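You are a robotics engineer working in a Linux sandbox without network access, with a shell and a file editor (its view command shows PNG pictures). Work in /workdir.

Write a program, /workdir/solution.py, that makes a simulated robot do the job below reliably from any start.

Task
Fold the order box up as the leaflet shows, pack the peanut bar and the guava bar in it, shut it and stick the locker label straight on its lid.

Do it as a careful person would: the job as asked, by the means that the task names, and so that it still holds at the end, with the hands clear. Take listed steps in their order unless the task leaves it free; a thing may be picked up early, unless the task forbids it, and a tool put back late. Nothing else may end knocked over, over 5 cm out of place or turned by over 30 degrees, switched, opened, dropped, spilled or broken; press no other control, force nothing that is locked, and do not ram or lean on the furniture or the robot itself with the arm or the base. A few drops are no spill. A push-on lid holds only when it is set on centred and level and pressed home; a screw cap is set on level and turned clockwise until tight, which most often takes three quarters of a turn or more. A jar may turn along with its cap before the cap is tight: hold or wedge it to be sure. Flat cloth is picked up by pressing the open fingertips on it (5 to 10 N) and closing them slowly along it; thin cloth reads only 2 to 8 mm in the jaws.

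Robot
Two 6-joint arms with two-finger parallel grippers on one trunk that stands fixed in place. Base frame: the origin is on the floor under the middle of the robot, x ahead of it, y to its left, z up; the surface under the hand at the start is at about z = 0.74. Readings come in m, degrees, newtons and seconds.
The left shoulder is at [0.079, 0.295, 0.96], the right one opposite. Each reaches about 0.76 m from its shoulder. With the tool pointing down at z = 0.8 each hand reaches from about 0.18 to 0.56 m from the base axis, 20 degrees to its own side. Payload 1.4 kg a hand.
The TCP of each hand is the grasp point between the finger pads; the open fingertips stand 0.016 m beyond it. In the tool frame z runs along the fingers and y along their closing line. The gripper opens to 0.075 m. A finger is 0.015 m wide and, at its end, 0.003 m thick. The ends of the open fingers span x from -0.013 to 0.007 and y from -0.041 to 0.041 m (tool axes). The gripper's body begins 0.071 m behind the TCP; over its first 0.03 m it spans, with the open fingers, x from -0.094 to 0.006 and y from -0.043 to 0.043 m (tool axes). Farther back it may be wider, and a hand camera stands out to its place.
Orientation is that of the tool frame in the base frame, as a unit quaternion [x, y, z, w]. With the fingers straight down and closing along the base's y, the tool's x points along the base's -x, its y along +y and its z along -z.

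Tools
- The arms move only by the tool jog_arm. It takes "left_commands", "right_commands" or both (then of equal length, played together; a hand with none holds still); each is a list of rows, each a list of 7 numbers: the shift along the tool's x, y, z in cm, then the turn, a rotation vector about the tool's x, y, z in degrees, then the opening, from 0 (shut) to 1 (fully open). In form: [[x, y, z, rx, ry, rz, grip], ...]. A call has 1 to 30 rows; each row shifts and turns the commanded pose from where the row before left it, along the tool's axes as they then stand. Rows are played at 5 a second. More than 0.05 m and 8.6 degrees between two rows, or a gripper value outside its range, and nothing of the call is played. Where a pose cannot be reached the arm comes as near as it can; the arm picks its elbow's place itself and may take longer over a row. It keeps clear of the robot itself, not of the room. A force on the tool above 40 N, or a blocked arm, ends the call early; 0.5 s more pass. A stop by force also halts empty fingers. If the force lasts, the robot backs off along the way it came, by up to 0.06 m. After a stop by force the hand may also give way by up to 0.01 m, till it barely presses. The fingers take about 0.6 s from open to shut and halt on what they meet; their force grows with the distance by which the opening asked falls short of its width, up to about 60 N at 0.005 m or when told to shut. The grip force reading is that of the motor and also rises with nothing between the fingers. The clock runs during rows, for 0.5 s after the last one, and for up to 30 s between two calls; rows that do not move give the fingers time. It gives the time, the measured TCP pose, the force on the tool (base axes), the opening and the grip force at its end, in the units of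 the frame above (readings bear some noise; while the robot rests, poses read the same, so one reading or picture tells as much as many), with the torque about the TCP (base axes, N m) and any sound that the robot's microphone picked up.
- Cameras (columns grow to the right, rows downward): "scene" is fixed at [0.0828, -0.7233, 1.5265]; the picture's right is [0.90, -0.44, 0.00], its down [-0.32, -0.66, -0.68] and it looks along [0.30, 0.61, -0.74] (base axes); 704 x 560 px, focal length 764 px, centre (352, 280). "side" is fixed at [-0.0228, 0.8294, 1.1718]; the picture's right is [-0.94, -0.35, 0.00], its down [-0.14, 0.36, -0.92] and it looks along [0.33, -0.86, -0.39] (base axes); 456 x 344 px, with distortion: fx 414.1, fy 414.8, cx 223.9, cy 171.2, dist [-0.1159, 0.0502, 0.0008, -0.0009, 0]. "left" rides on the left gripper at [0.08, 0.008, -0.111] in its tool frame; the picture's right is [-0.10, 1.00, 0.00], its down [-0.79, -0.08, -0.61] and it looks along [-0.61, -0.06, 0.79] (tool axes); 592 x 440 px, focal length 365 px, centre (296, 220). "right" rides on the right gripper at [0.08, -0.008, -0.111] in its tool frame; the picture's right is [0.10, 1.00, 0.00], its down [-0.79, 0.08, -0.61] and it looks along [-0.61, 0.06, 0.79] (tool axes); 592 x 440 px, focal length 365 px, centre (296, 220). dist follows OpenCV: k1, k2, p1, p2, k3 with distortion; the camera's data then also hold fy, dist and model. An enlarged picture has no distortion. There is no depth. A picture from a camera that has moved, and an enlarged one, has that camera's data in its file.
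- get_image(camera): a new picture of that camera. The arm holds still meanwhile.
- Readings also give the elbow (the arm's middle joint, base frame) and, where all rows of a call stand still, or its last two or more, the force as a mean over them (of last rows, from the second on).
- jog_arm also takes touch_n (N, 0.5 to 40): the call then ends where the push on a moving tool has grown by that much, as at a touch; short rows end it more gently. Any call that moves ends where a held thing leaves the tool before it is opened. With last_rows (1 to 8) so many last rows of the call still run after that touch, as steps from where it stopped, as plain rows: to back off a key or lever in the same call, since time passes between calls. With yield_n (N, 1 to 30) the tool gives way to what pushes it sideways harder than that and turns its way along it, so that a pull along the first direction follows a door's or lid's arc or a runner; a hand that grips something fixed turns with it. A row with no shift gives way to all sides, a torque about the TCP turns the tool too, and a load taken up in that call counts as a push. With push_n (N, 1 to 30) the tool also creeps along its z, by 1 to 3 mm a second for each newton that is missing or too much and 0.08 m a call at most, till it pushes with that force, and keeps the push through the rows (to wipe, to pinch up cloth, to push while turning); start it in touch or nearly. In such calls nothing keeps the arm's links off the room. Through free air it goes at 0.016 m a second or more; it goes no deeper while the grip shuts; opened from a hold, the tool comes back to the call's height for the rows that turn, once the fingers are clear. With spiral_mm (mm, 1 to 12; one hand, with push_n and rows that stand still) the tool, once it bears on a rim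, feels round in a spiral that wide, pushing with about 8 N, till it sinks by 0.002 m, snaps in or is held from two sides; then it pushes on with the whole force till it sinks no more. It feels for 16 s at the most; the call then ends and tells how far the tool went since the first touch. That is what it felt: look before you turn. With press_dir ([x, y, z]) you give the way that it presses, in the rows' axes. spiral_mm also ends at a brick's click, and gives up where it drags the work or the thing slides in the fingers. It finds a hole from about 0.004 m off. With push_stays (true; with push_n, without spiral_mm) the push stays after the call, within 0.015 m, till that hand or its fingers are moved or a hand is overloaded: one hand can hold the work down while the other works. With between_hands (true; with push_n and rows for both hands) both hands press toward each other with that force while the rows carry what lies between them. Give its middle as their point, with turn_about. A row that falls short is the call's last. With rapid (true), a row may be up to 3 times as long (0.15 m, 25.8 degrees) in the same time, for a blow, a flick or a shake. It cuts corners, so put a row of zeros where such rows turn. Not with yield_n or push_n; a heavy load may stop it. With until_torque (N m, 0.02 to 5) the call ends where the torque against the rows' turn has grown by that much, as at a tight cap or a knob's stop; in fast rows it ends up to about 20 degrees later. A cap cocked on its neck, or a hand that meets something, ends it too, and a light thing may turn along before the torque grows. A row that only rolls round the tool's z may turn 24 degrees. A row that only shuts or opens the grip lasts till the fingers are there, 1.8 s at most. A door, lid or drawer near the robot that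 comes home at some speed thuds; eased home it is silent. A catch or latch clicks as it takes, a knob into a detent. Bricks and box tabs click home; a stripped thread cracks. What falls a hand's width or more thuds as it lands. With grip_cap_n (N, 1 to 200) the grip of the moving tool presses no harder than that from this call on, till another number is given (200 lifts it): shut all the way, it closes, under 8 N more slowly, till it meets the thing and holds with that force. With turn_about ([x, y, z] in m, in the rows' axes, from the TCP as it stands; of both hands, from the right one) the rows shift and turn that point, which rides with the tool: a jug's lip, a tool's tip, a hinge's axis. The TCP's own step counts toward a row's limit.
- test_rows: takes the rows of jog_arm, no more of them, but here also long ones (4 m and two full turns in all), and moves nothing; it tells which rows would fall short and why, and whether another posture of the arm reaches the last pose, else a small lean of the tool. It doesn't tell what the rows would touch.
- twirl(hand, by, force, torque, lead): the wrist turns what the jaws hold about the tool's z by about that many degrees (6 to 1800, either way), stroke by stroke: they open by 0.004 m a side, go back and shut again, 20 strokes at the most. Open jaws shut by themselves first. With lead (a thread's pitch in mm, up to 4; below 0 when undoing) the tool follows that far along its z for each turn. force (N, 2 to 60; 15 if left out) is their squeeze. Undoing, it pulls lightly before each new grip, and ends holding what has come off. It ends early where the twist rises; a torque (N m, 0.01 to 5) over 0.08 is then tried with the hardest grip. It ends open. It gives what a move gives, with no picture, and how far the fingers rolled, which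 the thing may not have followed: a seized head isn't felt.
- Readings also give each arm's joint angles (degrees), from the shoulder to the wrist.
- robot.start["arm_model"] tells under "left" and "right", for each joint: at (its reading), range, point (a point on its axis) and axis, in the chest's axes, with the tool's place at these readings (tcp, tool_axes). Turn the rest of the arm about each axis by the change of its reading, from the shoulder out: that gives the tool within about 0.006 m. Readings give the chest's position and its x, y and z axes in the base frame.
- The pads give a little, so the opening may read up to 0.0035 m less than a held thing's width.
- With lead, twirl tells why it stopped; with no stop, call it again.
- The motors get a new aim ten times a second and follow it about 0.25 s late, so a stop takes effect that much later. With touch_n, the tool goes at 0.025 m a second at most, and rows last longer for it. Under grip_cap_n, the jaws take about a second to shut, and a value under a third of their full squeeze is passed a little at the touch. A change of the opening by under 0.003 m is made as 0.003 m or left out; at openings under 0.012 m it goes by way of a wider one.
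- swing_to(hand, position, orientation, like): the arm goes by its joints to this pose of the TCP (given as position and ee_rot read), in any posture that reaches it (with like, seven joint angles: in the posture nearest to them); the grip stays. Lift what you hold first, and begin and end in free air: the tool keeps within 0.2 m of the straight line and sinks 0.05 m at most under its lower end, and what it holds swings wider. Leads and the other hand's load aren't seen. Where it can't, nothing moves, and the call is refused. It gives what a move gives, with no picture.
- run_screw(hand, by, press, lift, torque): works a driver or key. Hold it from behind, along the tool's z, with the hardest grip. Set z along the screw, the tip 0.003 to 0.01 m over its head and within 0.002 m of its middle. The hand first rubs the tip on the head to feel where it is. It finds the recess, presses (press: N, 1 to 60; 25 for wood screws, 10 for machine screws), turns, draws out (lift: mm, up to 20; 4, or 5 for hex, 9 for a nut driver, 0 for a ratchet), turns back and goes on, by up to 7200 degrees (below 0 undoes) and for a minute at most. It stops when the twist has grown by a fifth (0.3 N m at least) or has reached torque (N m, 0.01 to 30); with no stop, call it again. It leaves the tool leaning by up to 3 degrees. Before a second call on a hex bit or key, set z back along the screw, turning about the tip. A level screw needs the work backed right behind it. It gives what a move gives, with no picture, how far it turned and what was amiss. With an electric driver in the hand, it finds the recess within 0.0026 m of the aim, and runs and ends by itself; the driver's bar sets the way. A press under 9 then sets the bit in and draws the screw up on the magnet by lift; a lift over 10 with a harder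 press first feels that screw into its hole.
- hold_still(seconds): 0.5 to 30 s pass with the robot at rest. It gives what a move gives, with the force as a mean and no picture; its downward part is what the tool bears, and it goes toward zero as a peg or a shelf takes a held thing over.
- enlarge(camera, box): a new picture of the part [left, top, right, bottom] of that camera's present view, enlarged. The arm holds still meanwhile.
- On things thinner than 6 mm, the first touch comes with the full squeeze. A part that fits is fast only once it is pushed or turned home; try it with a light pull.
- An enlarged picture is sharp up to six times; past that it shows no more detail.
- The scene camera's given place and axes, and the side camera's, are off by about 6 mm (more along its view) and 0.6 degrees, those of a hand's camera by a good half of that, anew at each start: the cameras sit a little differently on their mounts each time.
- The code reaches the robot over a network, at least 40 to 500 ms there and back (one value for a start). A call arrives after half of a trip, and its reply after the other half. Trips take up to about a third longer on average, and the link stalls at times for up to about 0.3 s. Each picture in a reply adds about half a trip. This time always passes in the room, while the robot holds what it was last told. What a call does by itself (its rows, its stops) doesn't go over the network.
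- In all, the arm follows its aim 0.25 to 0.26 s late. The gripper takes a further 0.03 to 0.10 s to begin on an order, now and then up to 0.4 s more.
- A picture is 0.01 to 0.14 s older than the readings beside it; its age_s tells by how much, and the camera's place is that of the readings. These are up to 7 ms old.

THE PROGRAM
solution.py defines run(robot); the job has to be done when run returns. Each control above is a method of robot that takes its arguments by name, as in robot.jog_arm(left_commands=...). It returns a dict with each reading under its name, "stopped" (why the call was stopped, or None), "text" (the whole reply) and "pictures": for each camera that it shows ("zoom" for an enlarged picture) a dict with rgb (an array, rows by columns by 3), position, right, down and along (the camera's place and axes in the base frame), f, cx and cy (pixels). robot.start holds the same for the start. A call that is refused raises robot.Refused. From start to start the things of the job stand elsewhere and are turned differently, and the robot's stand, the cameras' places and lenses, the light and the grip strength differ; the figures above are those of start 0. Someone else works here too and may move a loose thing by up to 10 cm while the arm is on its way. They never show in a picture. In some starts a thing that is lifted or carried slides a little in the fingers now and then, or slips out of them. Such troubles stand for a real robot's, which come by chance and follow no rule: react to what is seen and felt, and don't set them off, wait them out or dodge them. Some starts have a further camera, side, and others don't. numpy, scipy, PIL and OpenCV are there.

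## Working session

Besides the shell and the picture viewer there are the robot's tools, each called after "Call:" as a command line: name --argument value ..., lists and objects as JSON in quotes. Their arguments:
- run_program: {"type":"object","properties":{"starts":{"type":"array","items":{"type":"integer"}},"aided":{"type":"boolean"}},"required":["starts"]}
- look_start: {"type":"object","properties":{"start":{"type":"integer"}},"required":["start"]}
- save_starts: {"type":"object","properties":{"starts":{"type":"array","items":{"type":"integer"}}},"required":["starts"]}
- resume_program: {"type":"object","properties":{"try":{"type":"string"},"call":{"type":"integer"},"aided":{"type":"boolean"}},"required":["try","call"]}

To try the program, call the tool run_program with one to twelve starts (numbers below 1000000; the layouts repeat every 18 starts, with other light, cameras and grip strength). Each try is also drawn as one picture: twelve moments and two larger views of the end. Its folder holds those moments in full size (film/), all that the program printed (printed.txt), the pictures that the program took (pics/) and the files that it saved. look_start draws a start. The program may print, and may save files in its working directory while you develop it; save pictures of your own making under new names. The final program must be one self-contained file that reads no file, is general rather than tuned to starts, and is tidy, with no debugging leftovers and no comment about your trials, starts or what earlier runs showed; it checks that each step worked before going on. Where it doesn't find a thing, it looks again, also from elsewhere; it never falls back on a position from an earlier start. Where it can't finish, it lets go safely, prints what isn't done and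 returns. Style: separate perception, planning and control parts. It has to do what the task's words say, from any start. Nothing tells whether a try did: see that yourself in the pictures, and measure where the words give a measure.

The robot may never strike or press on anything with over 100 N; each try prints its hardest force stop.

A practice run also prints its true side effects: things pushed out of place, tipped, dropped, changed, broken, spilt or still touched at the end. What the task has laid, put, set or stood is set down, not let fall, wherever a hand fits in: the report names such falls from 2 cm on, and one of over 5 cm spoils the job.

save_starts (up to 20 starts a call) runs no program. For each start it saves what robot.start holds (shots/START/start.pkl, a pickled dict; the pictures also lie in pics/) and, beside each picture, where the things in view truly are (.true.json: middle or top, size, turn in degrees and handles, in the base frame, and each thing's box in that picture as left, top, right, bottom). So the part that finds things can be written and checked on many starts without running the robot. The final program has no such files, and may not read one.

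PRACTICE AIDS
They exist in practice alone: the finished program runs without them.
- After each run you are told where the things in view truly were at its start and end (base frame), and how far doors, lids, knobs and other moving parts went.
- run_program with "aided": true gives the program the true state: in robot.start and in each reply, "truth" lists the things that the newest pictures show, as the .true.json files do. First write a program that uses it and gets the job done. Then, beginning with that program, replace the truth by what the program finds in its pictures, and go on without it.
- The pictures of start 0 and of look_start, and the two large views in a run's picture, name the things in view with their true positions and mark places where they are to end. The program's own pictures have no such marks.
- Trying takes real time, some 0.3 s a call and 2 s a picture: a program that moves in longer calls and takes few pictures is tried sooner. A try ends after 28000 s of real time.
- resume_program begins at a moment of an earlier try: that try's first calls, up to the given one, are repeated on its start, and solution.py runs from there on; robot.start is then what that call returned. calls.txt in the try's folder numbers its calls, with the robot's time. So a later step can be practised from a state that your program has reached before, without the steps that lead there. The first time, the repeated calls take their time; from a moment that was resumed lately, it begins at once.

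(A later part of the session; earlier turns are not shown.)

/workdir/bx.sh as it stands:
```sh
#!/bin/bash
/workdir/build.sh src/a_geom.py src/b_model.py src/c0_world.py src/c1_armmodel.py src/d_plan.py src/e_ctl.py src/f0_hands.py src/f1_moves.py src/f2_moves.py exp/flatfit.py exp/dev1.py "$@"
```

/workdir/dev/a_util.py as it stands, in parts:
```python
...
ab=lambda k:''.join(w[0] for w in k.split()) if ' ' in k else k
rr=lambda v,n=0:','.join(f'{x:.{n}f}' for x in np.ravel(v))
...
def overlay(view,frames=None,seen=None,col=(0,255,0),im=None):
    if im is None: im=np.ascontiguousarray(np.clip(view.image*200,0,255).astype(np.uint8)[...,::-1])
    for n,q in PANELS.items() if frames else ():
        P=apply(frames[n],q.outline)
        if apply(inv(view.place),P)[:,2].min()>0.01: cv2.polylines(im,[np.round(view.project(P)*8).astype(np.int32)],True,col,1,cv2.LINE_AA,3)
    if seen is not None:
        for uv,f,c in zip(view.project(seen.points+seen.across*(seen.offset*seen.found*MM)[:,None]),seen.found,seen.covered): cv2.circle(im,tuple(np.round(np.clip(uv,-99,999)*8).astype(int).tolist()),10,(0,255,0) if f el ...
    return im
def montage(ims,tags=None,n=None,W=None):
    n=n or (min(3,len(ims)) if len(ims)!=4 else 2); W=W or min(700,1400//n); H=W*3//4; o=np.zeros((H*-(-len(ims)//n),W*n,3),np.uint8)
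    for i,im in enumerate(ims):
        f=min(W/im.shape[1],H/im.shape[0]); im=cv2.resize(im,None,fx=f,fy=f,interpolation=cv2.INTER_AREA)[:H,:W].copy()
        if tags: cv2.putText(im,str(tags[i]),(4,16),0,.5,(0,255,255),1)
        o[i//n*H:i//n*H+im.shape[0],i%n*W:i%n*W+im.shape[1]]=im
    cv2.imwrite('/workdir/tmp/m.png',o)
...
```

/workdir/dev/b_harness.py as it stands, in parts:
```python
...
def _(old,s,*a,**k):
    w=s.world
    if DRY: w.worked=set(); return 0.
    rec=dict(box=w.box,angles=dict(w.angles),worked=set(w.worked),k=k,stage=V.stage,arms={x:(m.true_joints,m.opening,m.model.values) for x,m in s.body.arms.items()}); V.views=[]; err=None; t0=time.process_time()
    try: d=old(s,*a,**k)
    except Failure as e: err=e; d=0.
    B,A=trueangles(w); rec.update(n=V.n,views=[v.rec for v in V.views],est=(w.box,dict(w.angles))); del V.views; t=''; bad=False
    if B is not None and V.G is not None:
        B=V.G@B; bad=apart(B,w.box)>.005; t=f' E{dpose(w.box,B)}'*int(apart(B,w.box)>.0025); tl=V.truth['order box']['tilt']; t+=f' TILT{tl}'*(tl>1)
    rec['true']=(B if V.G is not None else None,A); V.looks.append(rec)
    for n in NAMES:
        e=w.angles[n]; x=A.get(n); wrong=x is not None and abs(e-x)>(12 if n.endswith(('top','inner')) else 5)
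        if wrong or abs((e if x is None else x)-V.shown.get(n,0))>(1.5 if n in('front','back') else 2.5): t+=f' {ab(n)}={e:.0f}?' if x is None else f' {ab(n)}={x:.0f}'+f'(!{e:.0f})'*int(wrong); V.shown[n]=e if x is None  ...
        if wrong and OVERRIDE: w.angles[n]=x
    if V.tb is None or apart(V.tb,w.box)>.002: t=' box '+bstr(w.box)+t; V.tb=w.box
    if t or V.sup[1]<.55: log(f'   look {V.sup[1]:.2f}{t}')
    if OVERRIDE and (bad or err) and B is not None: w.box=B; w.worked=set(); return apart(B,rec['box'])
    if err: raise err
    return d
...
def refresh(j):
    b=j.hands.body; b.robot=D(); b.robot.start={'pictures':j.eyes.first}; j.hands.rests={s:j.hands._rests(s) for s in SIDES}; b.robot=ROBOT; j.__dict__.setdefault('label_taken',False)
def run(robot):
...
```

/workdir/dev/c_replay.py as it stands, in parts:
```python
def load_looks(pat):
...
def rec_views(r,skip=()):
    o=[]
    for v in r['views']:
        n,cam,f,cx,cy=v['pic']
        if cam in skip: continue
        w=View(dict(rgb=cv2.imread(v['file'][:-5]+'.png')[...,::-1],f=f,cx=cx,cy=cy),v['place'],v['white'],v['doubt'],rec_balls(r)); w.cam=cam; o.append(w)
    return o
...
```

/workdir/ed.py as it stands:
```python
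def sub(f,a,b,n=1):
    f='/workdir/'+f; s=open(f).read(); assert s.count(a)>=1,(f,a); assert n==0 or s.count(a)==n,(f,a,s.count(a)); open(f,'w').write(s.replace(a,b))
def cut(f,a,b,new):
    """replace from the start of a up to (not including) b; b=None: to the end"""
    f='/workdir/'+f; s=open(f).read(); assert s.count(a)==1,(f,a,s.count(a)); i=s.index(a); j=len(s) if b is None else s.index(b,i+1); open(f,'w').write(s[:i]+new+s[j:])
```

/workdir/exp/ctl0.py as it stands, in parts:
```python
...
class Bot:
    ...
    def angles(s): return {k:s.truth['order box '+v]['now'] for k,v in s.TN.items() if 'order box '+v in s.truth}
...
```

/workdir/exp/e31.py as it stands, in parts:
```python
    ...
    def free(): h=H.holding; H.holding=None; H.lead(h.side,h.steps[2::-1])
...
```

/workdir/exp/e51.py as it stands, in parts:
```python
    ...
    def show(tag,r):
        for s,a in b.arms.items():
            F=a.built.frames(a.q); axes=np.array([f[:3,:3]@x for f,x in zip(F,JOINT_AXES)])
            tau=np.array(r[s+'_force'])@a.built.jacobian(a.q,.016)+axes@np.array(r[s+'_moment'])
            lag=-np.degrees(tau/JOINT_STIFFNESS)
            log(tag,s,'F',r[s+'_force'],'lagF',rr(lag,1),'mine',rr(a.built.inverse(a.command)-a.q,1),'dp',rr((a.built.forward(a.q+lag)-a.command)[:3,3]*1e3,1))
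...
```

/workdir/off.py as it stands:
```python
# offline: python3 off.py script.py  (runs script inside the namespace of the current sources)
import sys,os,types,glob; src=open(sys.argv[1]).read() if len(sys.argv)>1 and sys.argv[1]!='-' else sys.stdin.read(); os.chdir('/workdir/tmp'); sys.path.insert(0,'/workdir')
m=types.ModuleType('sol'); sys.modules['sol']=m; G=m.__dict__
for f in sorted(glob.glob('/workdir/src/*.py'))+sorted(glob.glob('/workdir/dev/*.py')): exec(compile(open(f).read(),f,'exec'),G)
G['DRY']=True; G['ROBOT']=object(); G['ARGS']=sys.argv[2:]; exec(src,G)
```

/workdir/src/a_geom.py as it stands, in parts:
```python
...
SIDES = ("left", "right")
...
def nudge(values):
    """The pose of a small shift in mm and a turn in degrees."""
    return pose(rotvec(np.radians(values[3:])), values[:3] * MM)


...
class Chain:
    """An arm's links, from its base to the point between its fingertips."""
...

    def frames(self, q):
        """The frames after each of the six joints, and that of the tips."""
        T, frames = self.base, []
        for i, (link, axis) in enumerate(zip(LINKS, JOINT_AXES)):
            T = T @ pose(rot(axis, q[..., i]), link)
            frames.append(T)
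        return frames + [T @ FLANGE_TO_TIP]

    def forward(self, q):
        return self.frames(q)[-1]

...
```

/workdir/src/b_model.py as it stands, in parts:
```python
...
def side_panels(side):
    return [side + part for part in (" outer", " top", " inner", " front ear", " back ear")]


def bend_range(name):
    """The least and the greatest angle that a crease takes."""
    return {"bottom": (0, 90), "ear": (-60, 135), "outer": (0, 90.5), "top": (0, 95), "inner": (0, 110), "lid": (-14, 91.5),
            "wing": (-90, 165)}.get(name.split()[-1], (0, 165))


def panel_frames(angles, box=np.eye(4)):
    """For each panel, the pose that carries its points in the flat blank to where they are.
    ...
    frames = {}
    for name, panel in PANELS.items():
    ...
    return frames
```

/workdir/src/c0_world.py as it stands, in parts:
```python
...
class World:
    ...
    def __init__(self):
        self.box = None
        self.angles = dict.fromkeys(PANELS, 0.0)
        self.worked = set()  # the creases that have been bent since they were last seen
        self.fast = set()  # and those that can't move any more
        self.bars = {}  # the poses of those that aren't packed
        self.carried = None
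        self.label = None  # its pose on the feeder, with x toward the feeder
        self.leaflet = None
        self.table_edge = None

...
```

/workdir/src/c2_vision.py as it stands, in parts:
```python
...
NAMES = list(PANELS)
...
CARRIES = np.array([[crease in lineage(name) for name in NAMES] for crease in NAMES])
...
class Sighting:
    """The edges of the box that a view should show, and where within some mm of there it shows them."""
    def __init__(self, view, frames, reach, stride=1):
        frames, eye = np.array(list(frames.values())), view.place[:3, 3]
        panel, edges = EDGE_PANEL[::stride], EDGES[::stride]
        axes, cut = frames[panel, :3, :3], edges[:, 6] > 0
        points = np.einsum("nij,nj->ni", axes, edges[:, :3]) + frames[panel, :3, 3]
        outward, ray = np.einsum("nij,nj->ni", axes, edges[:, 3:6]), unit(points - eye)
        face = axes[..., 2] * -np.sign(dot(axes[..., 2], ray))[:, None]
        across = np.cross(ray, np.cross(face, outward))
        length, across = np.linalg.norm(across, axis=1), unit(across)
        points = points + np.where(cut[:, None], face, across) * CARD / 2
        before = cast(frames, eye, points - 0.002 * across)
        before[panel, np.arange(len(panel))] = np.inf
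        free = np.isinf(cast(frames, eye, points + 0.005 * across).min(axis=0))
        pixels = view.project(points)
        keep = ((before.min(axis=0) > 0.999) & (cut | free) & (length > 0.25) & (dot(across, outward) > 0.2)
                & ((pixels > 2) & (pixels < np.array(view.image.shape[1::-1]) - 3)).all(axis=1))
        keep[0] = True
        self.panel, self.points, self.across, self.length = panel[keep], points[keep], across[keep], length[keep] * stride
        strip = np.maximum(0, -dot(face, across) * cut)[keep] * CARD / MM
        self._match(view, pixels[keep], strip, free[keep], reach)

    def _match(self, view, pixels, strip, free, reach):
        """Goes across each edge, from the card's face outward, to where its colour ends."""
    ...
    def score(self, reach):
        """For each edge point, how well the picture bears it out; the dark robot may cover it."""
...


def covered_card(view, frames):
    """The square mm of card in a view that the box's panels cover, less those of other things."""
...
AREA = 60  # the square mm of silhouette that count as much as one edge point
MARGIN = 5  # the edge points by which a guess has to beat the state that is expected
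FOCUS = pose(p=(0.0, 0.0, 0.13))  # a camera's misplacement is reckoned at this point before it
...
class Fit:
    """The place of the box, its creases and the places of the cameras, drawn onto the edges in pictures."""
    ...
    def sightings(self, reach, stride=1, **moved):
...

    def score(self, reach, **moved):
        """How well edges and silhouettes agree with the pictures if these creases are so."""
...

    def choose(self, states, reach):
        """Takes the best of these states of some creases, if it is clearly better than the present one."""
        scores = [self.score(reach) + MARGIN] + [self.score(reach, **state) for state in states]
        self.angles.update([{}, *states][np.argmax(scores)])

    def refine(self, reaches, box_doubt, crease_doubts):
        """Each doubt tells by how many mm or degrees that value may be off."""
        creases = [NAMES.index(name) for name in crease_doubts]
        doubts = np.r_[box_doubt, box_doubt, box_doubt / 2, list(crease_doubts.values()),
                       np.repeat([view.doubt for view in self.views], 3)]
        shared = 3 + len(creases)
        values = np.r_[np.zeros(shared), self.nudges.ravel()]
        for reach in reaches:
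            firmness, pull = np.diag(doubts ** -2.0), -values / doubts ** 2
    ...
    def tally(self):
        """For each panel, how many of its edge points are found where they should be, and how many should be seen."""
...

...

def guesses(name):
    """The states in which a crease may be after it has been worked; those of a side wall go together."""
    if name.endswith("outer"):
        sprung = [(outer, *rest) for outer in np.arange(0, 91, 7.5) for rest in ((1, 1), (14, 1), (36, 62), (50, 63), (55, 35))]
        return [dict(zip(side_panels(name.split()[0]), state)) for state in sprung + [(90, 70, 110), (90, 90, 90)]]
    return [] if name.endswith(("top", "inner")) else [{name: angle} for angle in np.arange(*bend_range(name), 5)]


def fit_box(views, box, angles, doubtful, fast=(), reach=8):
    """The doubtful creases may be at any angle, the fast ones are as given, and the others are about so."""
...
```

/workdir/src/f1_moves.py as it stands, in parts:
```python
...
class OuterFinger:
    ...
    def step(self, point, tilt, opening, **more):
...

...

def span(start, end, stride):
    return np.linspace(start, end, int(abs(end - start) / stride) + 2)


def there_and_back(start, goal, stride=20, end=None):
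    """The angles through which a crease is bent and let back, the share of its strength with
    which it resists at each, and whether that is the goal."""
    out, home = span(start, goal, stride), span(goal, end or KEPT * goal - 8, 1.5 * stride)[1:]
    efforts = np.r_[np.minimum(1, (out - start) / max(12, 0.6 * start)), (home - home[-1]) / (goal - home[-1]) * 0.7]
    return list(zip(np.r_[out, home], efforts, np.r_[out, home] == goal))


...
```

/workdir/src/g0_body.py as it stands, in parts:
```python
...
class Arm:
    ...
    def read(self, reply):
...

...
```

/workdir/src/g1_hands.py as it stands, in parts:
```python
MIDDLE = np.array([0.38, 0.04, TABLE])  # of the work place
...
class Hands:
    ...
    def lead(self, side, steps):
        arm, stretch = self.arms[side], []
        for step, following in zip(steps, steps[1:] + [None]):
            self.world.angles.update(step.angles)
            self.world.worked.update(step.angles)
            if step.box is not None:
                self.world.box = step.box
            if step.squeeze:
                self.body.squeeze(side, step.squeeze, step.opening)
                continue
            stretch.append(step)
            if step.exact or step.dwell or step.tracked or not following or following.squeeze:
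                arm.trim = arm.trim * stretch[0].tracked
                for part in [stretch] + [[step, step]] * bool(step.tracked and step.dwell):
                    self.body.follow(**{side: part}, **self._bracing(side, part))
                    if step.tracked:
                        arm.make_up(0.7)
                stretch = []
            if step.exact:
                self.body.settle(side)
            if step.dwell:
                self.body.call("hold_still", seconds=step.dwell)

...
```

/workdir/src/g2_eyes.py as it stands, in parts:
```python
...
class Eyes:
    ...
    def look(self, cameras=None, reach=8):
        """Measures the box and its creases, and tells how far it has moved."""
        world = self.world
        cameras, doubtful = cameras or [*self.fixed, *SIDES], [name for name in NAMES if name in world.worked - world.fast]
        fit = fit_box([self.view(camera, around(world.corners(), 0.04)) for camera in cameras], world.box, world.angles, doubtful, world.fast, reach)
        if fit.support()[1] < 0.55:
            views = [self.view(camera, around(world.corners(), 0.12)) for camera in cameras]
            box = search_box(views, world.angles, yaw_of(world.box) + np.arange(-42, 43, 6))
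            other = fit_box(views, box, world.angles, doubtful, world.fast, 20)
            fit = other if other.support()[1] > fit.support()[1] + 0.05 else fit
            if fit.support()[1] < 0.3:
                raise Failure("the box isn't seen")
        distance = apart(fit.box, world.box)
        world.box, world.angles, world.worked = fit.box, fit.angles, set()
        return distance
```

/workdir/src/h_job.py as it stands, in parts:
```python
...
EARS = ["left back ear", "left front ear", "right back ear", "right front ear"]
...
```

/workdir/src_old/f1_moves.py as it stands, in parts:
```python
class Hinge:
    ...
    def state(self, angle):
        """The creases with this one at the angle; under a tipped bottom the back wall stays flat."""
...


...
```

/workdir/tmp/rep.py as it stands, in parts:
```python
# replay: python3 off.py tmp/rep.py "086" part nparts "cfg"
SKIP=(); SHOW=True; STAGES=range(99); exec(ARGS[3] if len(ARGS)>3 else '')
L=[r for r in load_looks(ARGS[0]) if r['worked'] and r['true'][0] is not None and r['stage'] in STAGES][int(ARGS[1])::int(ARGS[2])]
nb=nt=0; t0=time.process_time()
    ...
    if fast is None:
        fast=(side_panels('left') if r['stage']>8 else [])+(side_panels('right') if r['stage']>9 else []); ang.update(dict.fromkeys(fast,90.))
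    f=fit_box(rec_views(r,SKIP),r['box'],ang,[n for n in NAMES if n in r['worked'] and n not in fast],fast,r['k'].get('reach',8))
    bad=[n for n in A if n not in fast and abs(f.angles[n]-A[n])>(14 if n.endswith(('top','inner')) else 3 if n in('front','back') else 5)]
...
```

```bash
cd /workdir && ls -d runs/098*; cut -d' ' -f1,3- runs/098*/log.txt | head -50; cat tmp/cfg.py; grep -n "EAR_SWEEPS" -A3 src_old3/f1_moves.py | head -12; cat tmp/esw2.py; cat tmp/sweep.py
```

```text
runs/098_start48
198 == 4 left back ear (real 0 cpu 1)
198  # ear_folds L (0, 0) c0.0  | hold same
204      0 lw=0 lbe=-10 tip 90,158,46 e -2,1,-2 f 0.6,-0.2,0.0 o0 B-0.2,-0.2,0.0 t0
206      1 back=86 lw=0 lbe=-10 tip 91,122,12 e -1,1,-1 f 1.0,-0.7,-0.3 o0 B-0.3,-0.2,0.0 t0
208      2 back=86 lw=0 lbe=-7 tip 83,124,16 e 2,0,3 f 0.3,-0.9,-0.8 o0 B-0.3,-0.2,0.0 t0
210      3 lw=0 lbe=15 tip 58,127,14 e -2,-2,1 f -0.3,-0.3,-0.2 o0 B-0.2,-0.2,0.0 t0
212      4 lw=0 lbe=37 tip 41,126,14 e -4,-1,1 f -0.1,-1.3,-0.7 o0 B-0.2,-0.2,0.0 t0
214      5 lw=0 lbe=55 tip 27,120,13 e -6,-1,-1 f 1.3,-2.5,-0.9 o0 B-0.2,-0.2,0.0 t0
216      6 lw=0 lbe=62 tip 12,108,11 e -12,-2,-3 f 2.6,-2.7,-0.5 o0 B-0.2,-0.2,0.0 t0
218      7 lbe=69 tip 7,95,9 e -11,-1,-4 f 2.7,-2.7,-0.3 o0 B0.2,0.2,-0.3 t0
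220      8 lbe=69 tip 9,82,8 e -10,0,-5 f 3.5,-3.5,-0.8 o0 B3.9,0.8,-1.2 t0
222      9 back=69 lbe=36 tip 26,67,13 e -1,-1,-0 f 2.1,-1.2,-0.0 o0 B6.6,0.8,-1.9 t0
225      10 back=69 lbe=36 tip 42,60,16 e 6,1,2 f -0.5,0.6,0.5 o0 B6.6,0.8,-1.9 t0
227      11 back=69 lbe=36 tip 32,72,14 e 7,3,1 f -1.1,-0.2,0.1 o0 B6.6,0.8,-1.9 t0
229      12 lbe=36 tip 23,85,16 e 4,-0,3 f -0.8,0.5,0.1 o0 B6.7,0.9,-1.8 t0
231      13 lw=0 lbe=36 tip 24,104,13 e 4,1,0 f -0.6,0.4,-0.1 o0 B6.7,0.9,-1.8 t0
233      14 lw=0 lbe=36 tip 23,115,12 e 1,1,-1 f 0.4,-0.4,0.1 o0 B6.8,0.8,-2.0 t0
235      15 lw=0 lbe=36 tip 22,150,48 e 1,1,-0 f 1.5,-1.5,-0.5 o0 B6.8,0.8,-2.0 t0
239    look 0.94 box 390,41,-1.6 back=69? lbe=36
239 EXC Failure("it didn't hold") [('attempt', 2348), ('expect', 2301)]
239 end real 81 cpu 3 pics 146
OVERRIDE=True; TRIES=1; RESUME=('097_48',4); STOP=5; WATCH={4:dict(names=['back','lid','left wing','left back ear'],cams=['side'],min=8,r=.11)}
231:EAR_SWEEPS = {"front": [(60, -12, 0), (45, -18, 0), (30, -20, 8), (15, -20, 16), (15, -20, 24), (15, -14, 24), (15, -12, 24)],
232-              "back": [(0, -18, 48), (0, -26, 45), (0, -35, 35), (0, -35, 32), (-10, -32, 30), (-25, -32, 16), (-35, -32, 12)]}
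233-
234-
--
245:            heading, ahead, out = (np.interp(angle, np.linspace(0, 150, 7), column) for column in zip(*EAR_SWEEPS[wall]))
246-            R = world.box[:3, :3] @ hand(mirror * (heading + turn), (ahead + upright, mirror * out))
247-            point = apply(frame, [rear * 0.066, mirror * 0.09, 0]) + 0.038 * unit(mirror * frame[:3, 1] * [1, 1, 0])
248-            point[2] = TABLE + 0.012
exec(open('/workdir/tmp/sweep.py').read())
jobs=[setup(S) for S in (8,16,17)]
ways=list(product(range(-180,180,10),range(-66,11,6),range(0,70,6))); ways=[w for w in ways if np.hypot(w[1],w[2])<72]
Rs=np.array([hand(h,(a,o)) for h,a,o in ways]); angs=[-25,10,40,70,100,125,150]; C=[]; INFO=[]
for j in jobs: j.world.angles.update({s+' front ear':-20. for s in SIDES})
name='left back ear'
for ang in angs:
    wall=np.interp(ang,[0,25,100,150],[88,91,90,84]); st={name:ang,'back':wall}; F=panel_frames({**jobs[0].world.angles,**st}); fr=F[name]; tips=[]; c0=[]; info=[]
    point=apply(fr,[.066,.09,0])+.038*unit(fr[:3,1]*[1,1,0]); point[2]=.0105
    wing=apply(F['left wing'],PANELS['left wing'].edges[:,:3]); lid=panel_block('lid',F['lid'])
    for R in Rs:
        t0=standing(R,point); t,p=against(fr,name,t0,-unit(fr[:3,2]*[1,1,0])); tips.append(t); off=gap(t,t0)[0]
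        ratio=(p[0]-.0565)/max(p[1]-.09,.005); info.append([ratio,off*1e3]); c0.append(6*max(0,ratio*abs(cos(ang))-(.5 if ang<90 else .8))**2+(off/.03)**2)
    tips=np.array(tips); tot=np.array(c0); room=np.full(len(Rs),np.nan)
    for j,side in product(jobs,SIDES):
        T=j.world.box@(tips if side=='left' else mirror_local(tips)); push=1.5*fr[:3,2]*[1,SIGN[side],1]
        c,q=j.planner.costs(side,T[:,None],0.,np.tile(push,(len(T),1,1)),[Step(None,angles={side+' back ear':ang,'back':wall})],[side+' back ear'])
        tot=tot+c/6
        if j is jobs[0] and side=='left':
            ok=np.isfinite(c); room[ok]=ball_gaps(arm_balls(j.hands.arms[side].chain,q[ok,0],0.),(apply(j.world.box,wing),.0015))
    tot=tot+np.nan_to_num(4*crowding(room,.03)); C.append(tot); INFO.append(np.column_stack([info,room*1e3]))
for k in (.7,):
    for a,i in enumerate(dp(C,Rs,k)): print(angs[a],ways[i],'%.2f'%C[a][i],rr(INFO[a][i],1),'best',ways[C[a].argmin()],'%.2f'%C[a].min(),rr(INFO[a][C[a].argmin()],1))
def setup(S,y=None,x=.386):
    global JOB,ROBOT; dev_init(); ROBOT=R=D(); R.start=pickle.load(open(f'/workdir/shots/{S}/start.pkl','rb')); R.Refused=KeyError
    job=JOB=Job(R); w=job.world; V.truth={k:dict(v,n=0) for k,v in start_truth(S).items()}
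    w.label=truething('label'); w.table_edge,w.leaflet=pickle.load(open('/workdir/tmp/lay.pkl','rb'))[S]; w.angles.update(front=89,back=89); w.box=work_place(w); return job
def dp(C,Rs,k):
    # C[angle][i]; smoothness k per (30 deg)^2
    ok=[np.argsort(c)[:min(400,np.isfinite(c).sum())] for c in C]; acc=C[0][ok[0]]; back=[]
    for a in range(1,len(C)):
        d=np.degrees(np.arccos(np.clip((np.einsum('aij,bij->ab',Rs[ok[a-1]],Rs[ok[a]])-1)/2,-1,1)))
        T=acc[:,None]+k*(d/30)**2; back.append(T.argmin(0)); acc=T.min(0)+C[a][ok[a]]
    i=acc.argmin(); path=[i]
    for b in back[::-1]: i=b[i]; path.append(i)
    return [ok[a][i] for a,i in enumerate(path[::-1])]
MIR=np.diag([1,-1,1.])
def mirror_local(T):
    M=pose(MIR); return M@T@M
```

```bash
cd /workdir && python3 off.py <<E
show('098_48',(206,212,214,216,218,220,222,225),n=4,W=400)
E
```

```text
(no output)
```

View /workdir/tmp/m.png

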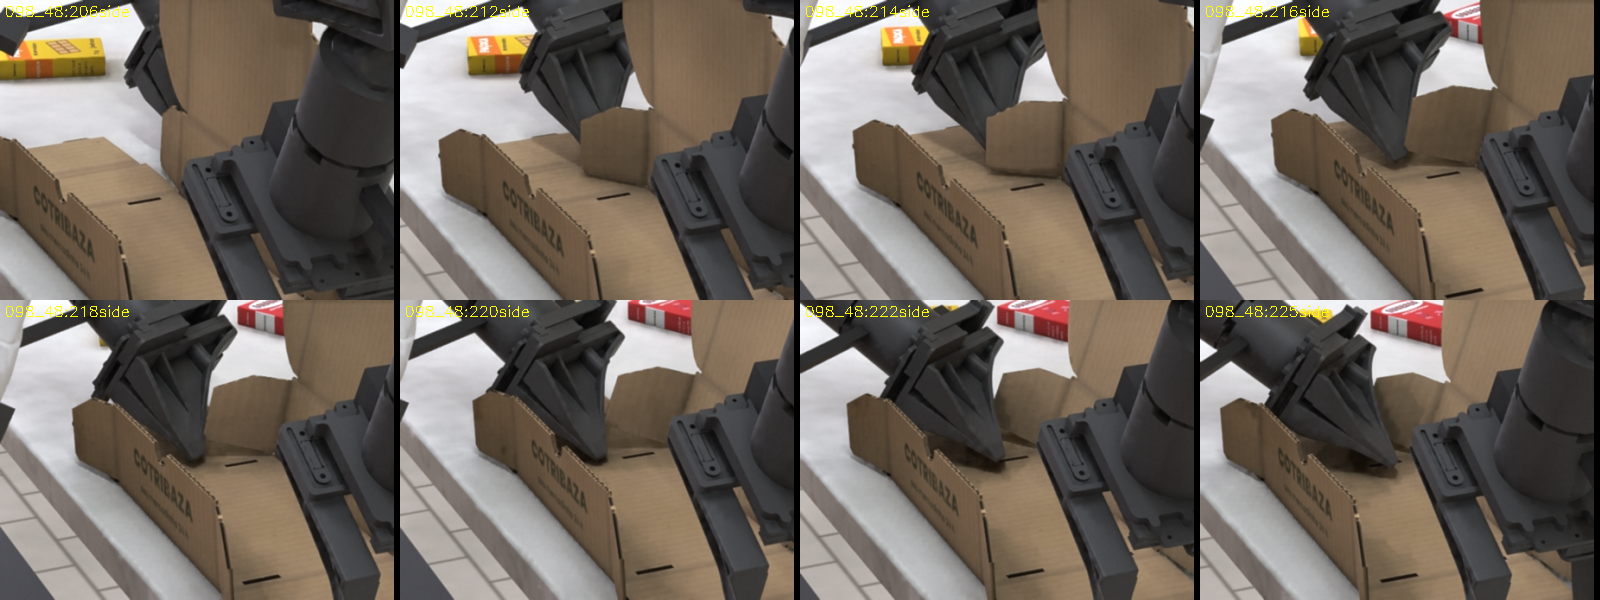

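```bash
cd /workdir && cp -r src src_old5 && cat > tmp/errs.py <<'E'
L=load_looks(ARGS[0]); print(len(L))
import collections; c=collections.Counter()
for r in L:
    B,A=r['true']
    if B is None: continue
    e=r['est'][1]; bad=[n for n in A if abs(e[n]-A[n])>(14 if n.endswith(('top','inner')) else 7)]
    new=[n for n in bad if abs(r['angles'][n]-e[n])>6 or n in r['worked']]
    c[r['id'][:3]]+=1
    if new: print(r['id'],'s%d'%r['stage'],len(r['views']),' '.join(f"{ab(n)}{'*'*(n in r['worked'])}={A[n]:.0f}({r['angles'][n]:.0f}>{e[n]:.0f})" for n in bad))
print(c)
E
python3 off.py tmp/errs.py "097" | cut -c1-150
```

```text
318
097_36:157 s2 4 rfe*=-40(-26>-32)
097_36:187 s3 4 lbe*=-7(-6>15)
097_36:192 s3 4 rbe*=-11(-11>-2)
097_36:197 s3 4 lbe*=-11(-15>110)
097_36:319 s6 4 rbe*=64(90>135)
097_36:374 s10 4 rbe*=63(90>134)
097_36:394 s12 4 rbe=63(133>126)
097_36:433 s12 4 lfe=90(92>99)
097_39:355 s12 4 lbe*=90(90>108)
097_39:404 s13 4 rt*=78(82>52) ri*=101(98>60)
097_39:422 s13 4 rt*=89(90>72) ri*=90(90>106)
097_39:511 s15 8 rw=0(-2>160)
097_41:195 s3 8 back*=84(103>93) rbe*=-1(0>56)
097_42:172 s2 4 lfe*=-27(-16>-15)
097_42:237 s4 6 back=87(138>138) lw=0(-0>-70) rw=-10(-1>-1)
097_42:241 s4 3 back=87(138>138) lw=0(-70>-70) rbe=-14(-12>-60) rw=-10(-1>-1)
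097_42:251 s4 4 tuck=1(160>157) lw=0(-70>-79) rbe=-14(-60>125) rw=-10(-1>-1)
097_46:157 s2 4 lfe*=-63(-26>-41) rfe*=-63(-26>-48)
097_46:183 s3 4 rbe*=-6(-2>119)
097_46:193 s3 4 rbe*=-15(-12>-7)
097_46:265 s4 4 lbe*=58(90>76)
097_50:142 s2 4 lfe*=-44(-24>-36)
Counter({'097': 302})
```

```bash
cd /workdir && cat dev/a_util.py | cut -c1-260; cat > tmp/dbg.py <<'E'
def case(i):
    run=i.split(':')[0].replace('_','_start'); return [r for r in load_looks(run) if r['id']==i][0]
def curve(i,name,angs,skip=()):
    r=case(i); vs=rec_views(r,skip)[:4]; B,A=r['true']; ang={**r['est'][1],**A}; print(i,name,'true',A.get(name))
    f=Fit(vs,B,ang).refine((5,3),3,{})
    for v in vs:
        print(' ',v.cam.ljust(5),' '.join('%d:%.0f/%.0f'%(a,Sighting(v,F,4,2).score(4).sum()-e0,(covered_card(v,F)-c0)/AREA) for F0 in [panel_frames(ang,f.box)] for e0,c0 in [(Sighting(v,F0,4,2).score(4).sum(),covered_card(v,F0))] for a in angs for F in [panel_frames({**ang,name:a},f.box)]))
    return vs,f
E
python3 off.py <<E
exec(open('dbg.py').read())
a=curve('097_36:374','right back ear',range(45,140,10))[0]
b=curve('097_46:265','left back ear',range(45,140,10))[0]
montage([overlay(v) for v in a+b],[v.cam for v in a+b],4,400)
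E
```

```text
import pickle, time, os, sys, traceback, glob, json
np.set_printoptions(precision=3,suppress=True,linewidth=200)
DRY=False
TN={'front':'front wall','back':'back wall','lid':'lid','tuck':'tuck flap'}
for _k in SIDES: TN.update({_k+' front ear':_k+' front ear',_k+' back ear':_k+' back ear',_k+' wing':_k+' lid wing',_k+' outer':_k+' outer wall',_k+' top':_k+' wall top',_k+' inner':_k+' inner wall'})
ab=lambda k:''.join(w[0] for w in k.split()) if ' ' in k else k
rr=lambda v,n=0:','.join(f'{x:.{n}f}' for x in np.ravel(v))
yawof=lambda B:np.degrees(np.arctan2(B[1,0],B[0,0]))
FLAT0=dict.fromkeys(PANELS,0.)
def start_truth(S):
    o={}
    for f in glob.glob(f'/workdir/shots/{S%18}/pics/*.true.json'):
        T=json.load(open(f)); o.update({t['name']:t for t in (T if isinstance(T,list) else T['things'])})
    return o
def overlay(view,frames=None,seen=None,col=(0,255,0),im=None):
    if im is None: im=np.ascontiguousarray(np.clip(view.image*200,0,255).astype(np.uint8)[...,::-1])
    for n,q in PANELS.items() if frames else ():
        P=apply(frames[n],q.outline)
        if apply(inv(view.place),P)[:,2].min()>0.01: cv2.polylines(im,[np.round(view.project(P)*8).astype(np.int32)],True,col,1,cv2.LINE_AA,3)
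    if seen is not None:
        for uv,f,c in zip(view.project(seen.points+seen.across*(seen.offset*seen.found*MM)[:,None]),seen.found,seen.covered): cv2.circle(im,tuple(np.round(np.clip(uv,-99,999)*8).astype(int).tolist()),10,(0,255,0) if f else (255,128,0) if c else (0,0,255),-1,cv
    return im
def montage(ims,tags=None,n=None,W=None):
    n=n or (min(3,len(ims)) if len(ims)!=4 else 2); W=W or min(700,1400//n); H=W*3//4; o=np.zeros((H*-(-len(ims)//n),W*n,3),np.uint8)
    for i,im in enumerate(ims):
        f=min(W/im.shape[1],H/im.shape[0]); im=cv2.resize(im,None,fx=f,fy=f,interpolation=cv2.INTER_AREA)[:H,:W].copy()
        if tags: cv2.putText(im,str(tags[i]),(4,16),0,.5,(0,255,255),1)
        o[i//n*H:i//n*H+im.shape[0],i%n*W:i%n*W+im.shape[1]]=im
    cv2.imwrite('/workdir/tmp/m.png',o)
DBG=[]
097_36:374 right back ear true 63.4
  scene 45:-3/0 55:-2/0 65:1/0 75:-2/0 85:-4/0 95:-7/0 105:-7/0 115:-7/0 125:-6/0 135:-7/0
  side  45:-3/0 55:1/0 65:-0/0 75:-0/0 85:-0/0 95:-0/0 105:-0/0 115:-0/0 125:-0/0 135:-0/0
  left  45:0/0 55:0/0 65:0/0 75:0/0 85:0/0 95:0/0 105:0/0 115:0/0 125:0/0 135:0/0
  right 45:-5/-18 55:9/-4 65:1/0 75:3/0 85:3/0 95:4/0 105:3/0 115:2/0 125:12/0 135:13/0
097_46:265 left back ear true 58.3
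  scene 45:0/0 55:0/0 65:0/0 75:1/0 85:-1/0 95:-1/0 105:-1/0 115:-1/0 125:-1/0 135:-1/0
  side  45:0/0 55:0/0 65:-0/0 75:-2/0 85:-3/0 95:-3/0 105:-5/0 115:-5/0 125:-3/0 135:-4/0
  left  45:-6/-16 55:8/-1 65:-0/0 75:6/0 85:6/0 95:8/0 105:7/0 115:7/0 125:17/0 135:16/0
  right 45:2/-0 55:2/0 65:1/-0 75:1/-1 85:-0/-1 95:-1/-1 105:-3/-2 115:-5/-7 125:-4/-12 135:-2/-13
```

View /workdir/tmp/m.png

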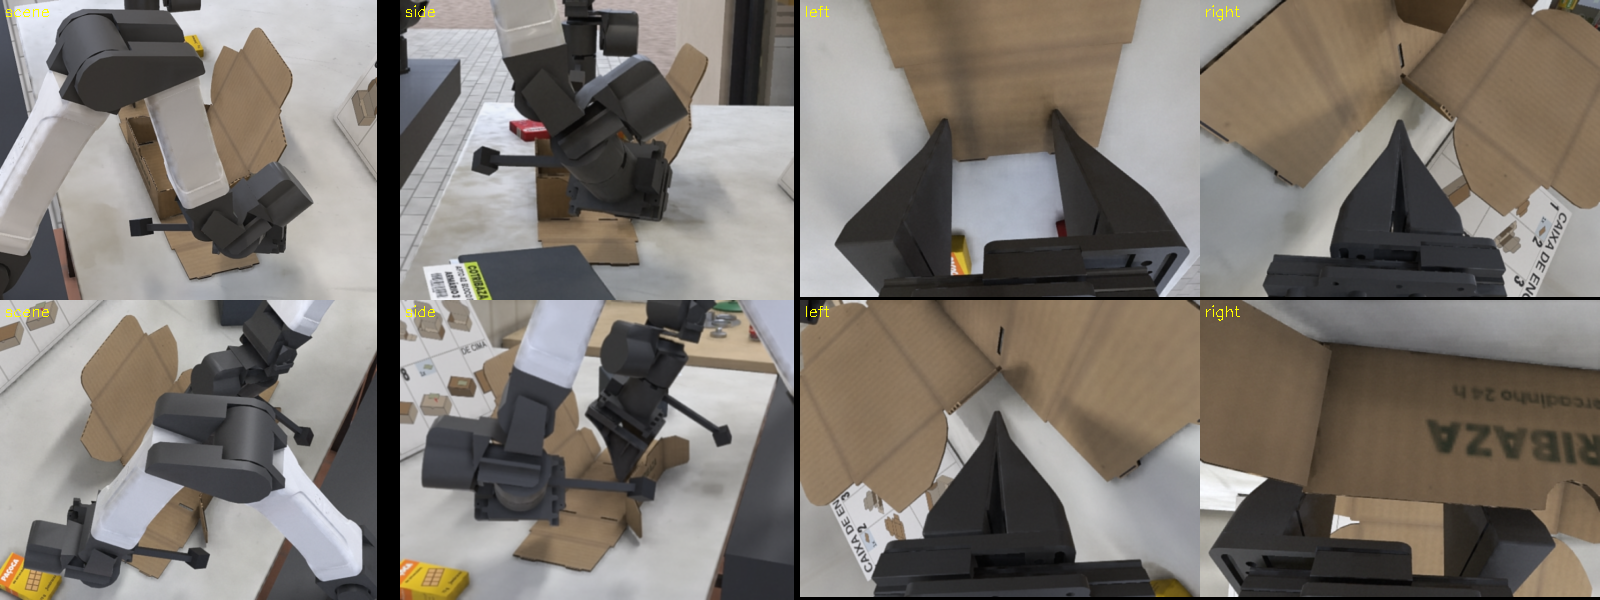

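```bash
cd /workdir && python3 - <<'E'
from ed import *
sub('src/c2_vision.py',"""        self._match(view, pixels[keep], strip, free[keep], reach)
""","""        self.strip, self.free = strip, free[keep]
        self._match(view, pixels[keep], strip, free[keep], reach)
""")
E
python3 off.py <<'E'
import collections
L=[r for r in load_looks('097 088_start[0-4]') if r['true'][0] is not None and 4<=r['stage']<=13][::3]; print(len(L))
C=collections.defaultdict(lambda:np.zeros(3))
for r in L:
    B,A=r['true']; vs=rec_views(r)[:4]; ang={**r['est'][1],**A}
    f=Fit(vs,B,ang).refine((5,3),3,{})
    for lab,st in (('T',{}),('F',{n:ang[n]+22 for n in EARS}),('F',{n:ang[n]-22 for n in EARS})):
        for v,s in zip(vs,f.sightings(4,**st)):
            ear=np.isin(s.panel,[NAMES.index(n) for n in EARS if n in A])
            t=np.where(s.free,0,np.where(s.strip>1.,1,2))
            for k in range(3):
                m=ear&(t==k)&~s.covered; C[('hand' if v.cam in SIDES else v.cam,k,lab)]+=[m.sum(),(m&s.found).sum(),(m&s.found&(np.abs(s.offset)<1.5)).sum()]
for k in sorted(C): c=C[k]; print(k,int(c[0]),rr(c[1:]/c[0],2))
E
```

```text
78
('hand', 0, 'F') 3529 0.44,0.26
('hand', 0, 'T') 1315 0.91,0.78
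('hand', 1, 'F') 1852 0.48,0.19
('hand', 1, 'T') 636 0.93,0.76
('hand', 2, 'F') 2438 0.61,0.27
('hand', 2, 'T') 863 0.94,0.76
('scene', 0, 'F') 2360 0.47,0.24
('scene', 0, 'T') 1355 0.85,0.67
('scene', 1, 'F') 2623 0.49,0.20
('scene', 1, 'T') 1276 0.89,0.75
('scene', 2, 'F') 2820 0.57,0.25
('scene', 2, 'T') 1093 0.95,0.83
('side', 0, 'F') 4365 0.54,0.30
('side', 0, 'T') 2264 0.94,0.79
('side', 1, 'F') 2033 0.55,0.21
('side', 1, 'T') 881 0.90,0.78
('side', 2, 'F') 3527 0.70,0.27
('side', 2, 'T') 1464 0.95,0.86
```

```bash
cd /workdir && cp src_old5/c2_vision.py src/ && cat > tmp/parked.py <<'E'
def is_parked(r): return all(np.linalg.norm((Chain(s,nudge(v[3])).forward(q)[:3,3]-MIDDLE)[:2])>.26 for s,(q,o,v) in r['arms'].items())
L=[r for r in load_looks('097 088 086') if r['true'][0] is not None and 3<=r['stage']<=13 and is_parked(r)]; print(len(L))
rng=np.random.default_rng(0); t0=time.process_time()
for skip in ((),('side',)):
  nb=nt=0
  for r in L:
    B,A=r['true']; ang={**r['est'][1],**A}; d=[n for n in NAMES if n in A and (n in EARS and ang[n.split()[0]+' outer']<60 or n in('front','back'))]
    for n in d: ang[n]+=rng.choice([-30,25]) if n in EARS else rng.choice([-12,8])
    f=fit_box(rec_views(r,skip)[:4-len(skip)],B,ang,*(CONV(d,ang) if 'CONV' in dir() else (d,())),8)
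    bad=[n for n in d if abs(f.angles[n]-A[n])>4]; nb+=len(bad); nt+=len(d)
    if bad: print(r['id'],'s%d'%r['stage'],' '.join(f'{ab(n)}={A[n]:.0f}({ang[n]:.0f}>{f.angles[n]:.0f})' for n in bad))
  print(skip,nb,nt,time.process_time()-t0)
E
python3 off.py tmp/parked.py
```

```text
30
088_17:423 s12 lbe=88(114>103)
097_42:251 s4 lbe=-14(-44>-60) rbe=-14(-44>125)
097_46:319 s6 lbe=58(28>43)
097_46:348 s6 lbe=58(83>85)
097_48:221 s4 front=84(92>76)
() 6 67 38.027269720999996
086_11:300 s8 lbe=87(57>83)
086_2:359 s8 lbe=90(115>95)
088_17:423 s12 lbe=88(58>74)
097_42:251 s4 lfe=-18(-48>-1) lbe=-14(11>-60) rbe=-14(12>130)
097_46:319 s6 front=88(96>158) lfe=92(62>63) lbe=58(83>84)
097_46:348 s6 lbe=58(28>43)
097_48:221 s4 front=84(92>76) lfe=-15(10>-0)
097_48:250 s4 front=84(92>76) lfe=-15(10>-2)
('side',) 14 67 63.910836134
```

```bash
cd /workdir && python3 off.py <<E
exec(open('dbg.py').read())
a,f=curve('097_46:348','left back ear',range(38,100,5))
b,g=curve('097_48:221','front',range(70,100,2))
print(f.angles['back'],case('097_46:348')['true'][1].keys())
montage([overlay(v,None,s) for v,s in zip(a+b,f.sightings(4)+g.sightings(4))],[v.cam for v in a+b],4,450)
E
```

```text
097_46:348 left back ear true 58.2
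  scene 38:0/0 43:0/0 48:0/0 53:0/0 58:0/0 63:2/0 68:2/0 73:-6/0 78:-6/0 83:-2/0 88:-1/0 93:-0/0 98:-1/0
  side  38:-2/0 43:-1/0 48:-2/0 53:-3/0 58:-1/0 63:-0/0 68:-2/0 73:-2/0 78:-2/0 83:-2/0 88:-2/0 93:-2/0 98:-2/0
  left  38:-2/-3 43:0/-1 48:0/0 53:0/0 58:0/0 63:0/0 68:0/0 73:0/0 78:0/0 83:0/0 88:0/0 93:0/0 98:0/0
097_48:221 front true 84.3
  scene 70:-16/-23 72:2/-14 74:1/-12 76:2/-4 78:-16/-2 80:-7/-1 82:-1/-1 84:0/0 86:1/0 88:-1/0 90:10/-1 92:-8/-3 94:-8/-3 96:-9/-3 98:-13/-3
  side  70:-24/-8 72:-22/-5 74:-20/-3 76:-16/-3 78:-16/-2 80:-7/-3 82:-3/0 84:-0/0 86:1/0 88:-1/0 90:-10/-0 92:-24/-1 94:-31/-1 96:-29/-2 98:-18/-2
  left  70:-38/-9 72:-34/-8 74:-17/-6 76:-14/-2 78:-9/-1 80:-6/0 82:-3/0 84:-0/-0 86:1/-1 88:-4/0 90:-15/1 92:-24/-0 94:-29/-0 96:-31/0 98:-34/-1
  right 70:-28/-48 72:-24/-40 74:-19/-35 76:-11/-28 78:-4/-23 80:3/-13 82:-2/-8 84:-0/-1 86:-1/1 88:-1/-4 90:-9/-10 92:-9/-13 94:-16/-18 96:-18/-20 98:-25/-25
63.4 dict_keys(['front', 'back', 'lid', 'tuck', 'left front ear', 'left back ear', 'left wing', 'left outer', 'left top', 'left inner', 'bottom'])
```

View /workdir/tmp/m.png

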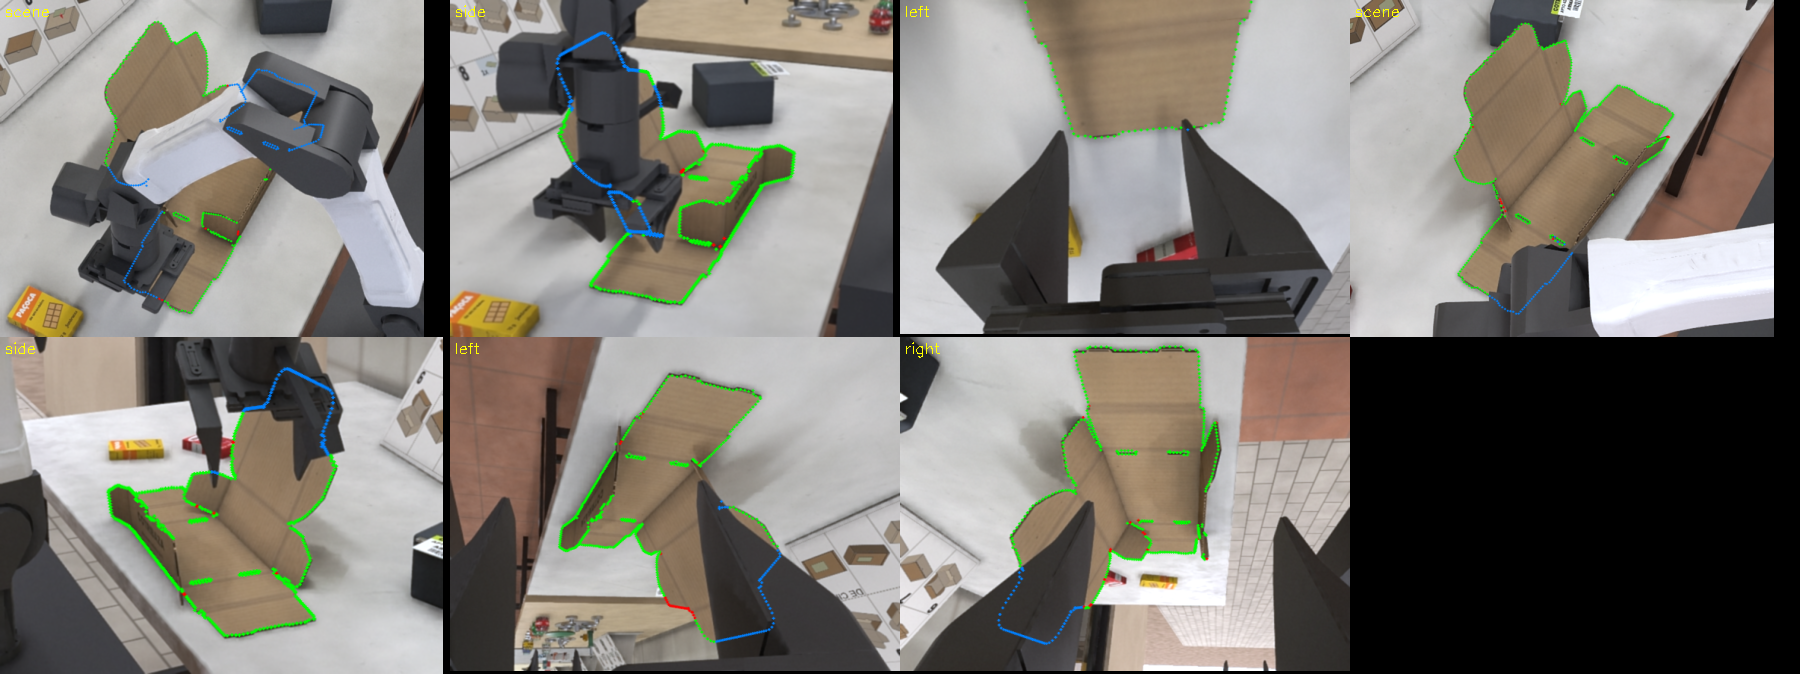

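```bash
cd /workdir && python3 - <<'E'
from ed import *
f='src/c2_vision.py'
cut(f,'    def choose(self, states, reach):','    def refine(self','''    def choose(self, states, expected, caution):
        """Takes the best of these states of some creases, and tells whether that is a new one. The farther
        a state is from what is expected, the better the pictures have to bear it out."""
        def merit(state):
            return self.score(4, **state) - caution * max(abs(angle - expected[name]) for name, angle in state.items())

        present = {name: self.angles[name] for name in states[0]}
        best = max(states, key=merit)
        is_new = merit(best) > merit(present) + MARGIN
        self.angles.update(best if is_new else {})
        return is_new

''')
sub(f,"MARGIN = 5  # the edge points by which a guess has to beat the state that is expected","MARGIN = 2.5  # the edge points by which a guess has to beat the present state")
s=open(f).read(); i=s.index('def guesses(name):')
open(f,'w').write(s[:i]+'''def guesses(name, least=-180, most=180):
    """The states in which a crease may be if it has been between these angles; those of a side wall go together."""
    if name.endswith("outer"):
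        sprung = [(outer, *rest) for outer in np.arange(0, 91, 7.5) for rest in ((1, 1), (14, 1), (36, 62), (50, 63), (55, 35))]
        rolled = [(90, 70, 110), (90, 80, 100), (90, 90, 90)]
        return [dict(zip(side_panels(name.split()[0]), state)) for state in sprung + rolled]
    return [{name: angle} for angle in span(*np.clip([least - 25, most + 15], *bend_range(name)), 3 if name == "back" else 5)]


def fit_box(views, box, angles, worked, fast=(), reach=8):
    """The worked creases may be anywhere in the range that is given for them and the fast ones are as they were.
    So are the others, about, unless what they carry isn't seen there."""
    fit = Fit(views, box, angles)
    doubts = {name: 8.0 if name in worked else 3.0 if abs(angles[name]) > 5 else 0.5 for name in NAMES if name not in fast}
    fit.refine((reach, (reach + 5) / 2, 5), reach, doubts)
    for _ in range(3):
        (good, total), is_settled = fit.tally() @ CARRIES.T, True
        for i, name in enumerate(NAMES):
            is_missed = good[i] < 0.62 * total[i] - 6
            if name in doubts and not name.endswith(("top", "inner")) and (name in worked or is_missed and name != "bottom"):
                if fit.choose(guesses(name, *worked.get(name, ())), angles, 0.06 if name in worked else 0.2):
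                    doubts[name], is_settled = 8.0, False
                    good, total = fit.refine((5, 3), 3, doubts).tally() @ CARRIES.T
        if is_settled:
            break
    return fit.refine((4, 3, 2), 3, doubts)
''')
sub('src/b_model.py','"ear": (-60, 135)','"ear": (-70, 112)')
sub('src/c0_world.py','self.worked = set()  # the creases that have been bent since they were last seen','self.worked = {}  # the creases that have been bent since they were last seen, with the range of that')
sub('src/g1_hands.py','''            self.world.angles.update(step.angles)
            self.world.worked.update(step.angles)
''','''            self.world.bend(step.angles)
''')
sub('src/c0_world.py','''    def frames(self''','''    def bend(self, angles):
        for name, angle in angles.items():
            passed = [angle, self.angles[name], *self.worked.get(name, ())]
            self.angles[name], self.worked[name] = angle, (min(passed), max(passed))

    def frames(self''')
f='src/g2_eyes.py'
sub(f,'''        cameras, doubtful = cameras or [*self.fixed, *SIDES], [name for name in NAMES if name in world.worked - world.fast]
''','''        cameras = cameras or [*self.fixed, *SIDES]
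''')
sub(f,'doubtful, world.fast','world.worked, world.fast',2)
sub(f,'fit.box, fit.angles, set()','fit.box, fit.angles, {}')
f='dev/b_harness.py'
sub(f,'w.worked=set()','w.worked={}',2)
sub(f,'worked=set(w.worked),','worked=dict(w.worked),fast=set(w.fast),')
sub(f,"j.__dict__.setdefault('label_taken',False)","j.__dict__.setdefault('label_taken',False); j.world.worked=conv(j.world.worked,j.world.angles)")
open('dev/c_replay.py','a').write('''def conv(W,A,stage=9): return W if isinstance(W,dict) else {n:(A[n]-20,A[n]+10) if stage<4 and n in EARS else (-10,165) for n in W}
''')
sub('tmp/rep.py',"[n for n in NAMES if n in r['worked'] and n not in fast]","conv(r['worked'],ang,r['stage'])")
sub('tmp/rep.py',"r['stage']>8 else []","r['stage']>12 else []")
sub('tmp/rep.py',"r['stage']>9 else []","r['stage']>13 else []")
sub('tmp/rep.py',"if r['worked'] and","if (r['worked'] or ALL) and")
sub('tmp/rep.py',"SKIP=();","SKIP=(); ALL=False;")
# span belongs to the geometry part
f='src/f1_moves.py'
cut(f,'def span(start','def there_and_back','')
E
grep -n "^def " src/a_geom.py | head -30; cat ed.py
```

```text
25:def unit(v):
30:def dot(a, b):
34:def sin(degrees):
38:def cos(degrees):
42:def rotvec(v):
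47:def rot(axis, degrees):
53:def log_rot(R):
57:def pose(R=np.eye(3), p=(0.0, 0.0, 0.0)):
63:def inv(T):
67:def apply(T, points):
74:def shifted(T, by):
78:def slid(T, by):
83:def yaw_of(T):
87:def turn_about(point, axis, degrees):
92:def gap(A, B):
98:def apart(A, B, size=0.08):
104:def blend(A, B, s):
109:def nudge(values):
114:def wrap(degrees, period=360.0):
137:def joints_from_reading(side, reading):
143:def joints_to_reading(side, q):
148:def joint_margin(q):
def sub(f,a,b,n=1):
    f='/workdir/'+f; s=open(f).read(); assert s.count(a)>=1,(f,a); assert n==0 or s.count(a)==n,(f,a,s.count(a)); open(f,'w').write(s.replace(a,b))
def cut(f,a,b,new):
    """replace from the start of a up to (not including) b; b=None: to the end"""
    f='/workdir/'+f; s=open(f).read(); assert s.count(a)==1,(f,a,s.count(a)); i=s.index(a); j=len(s) if b is None else s.index(b,i+1); open(f,'w').write(s[:i]+new+s[j:])
```

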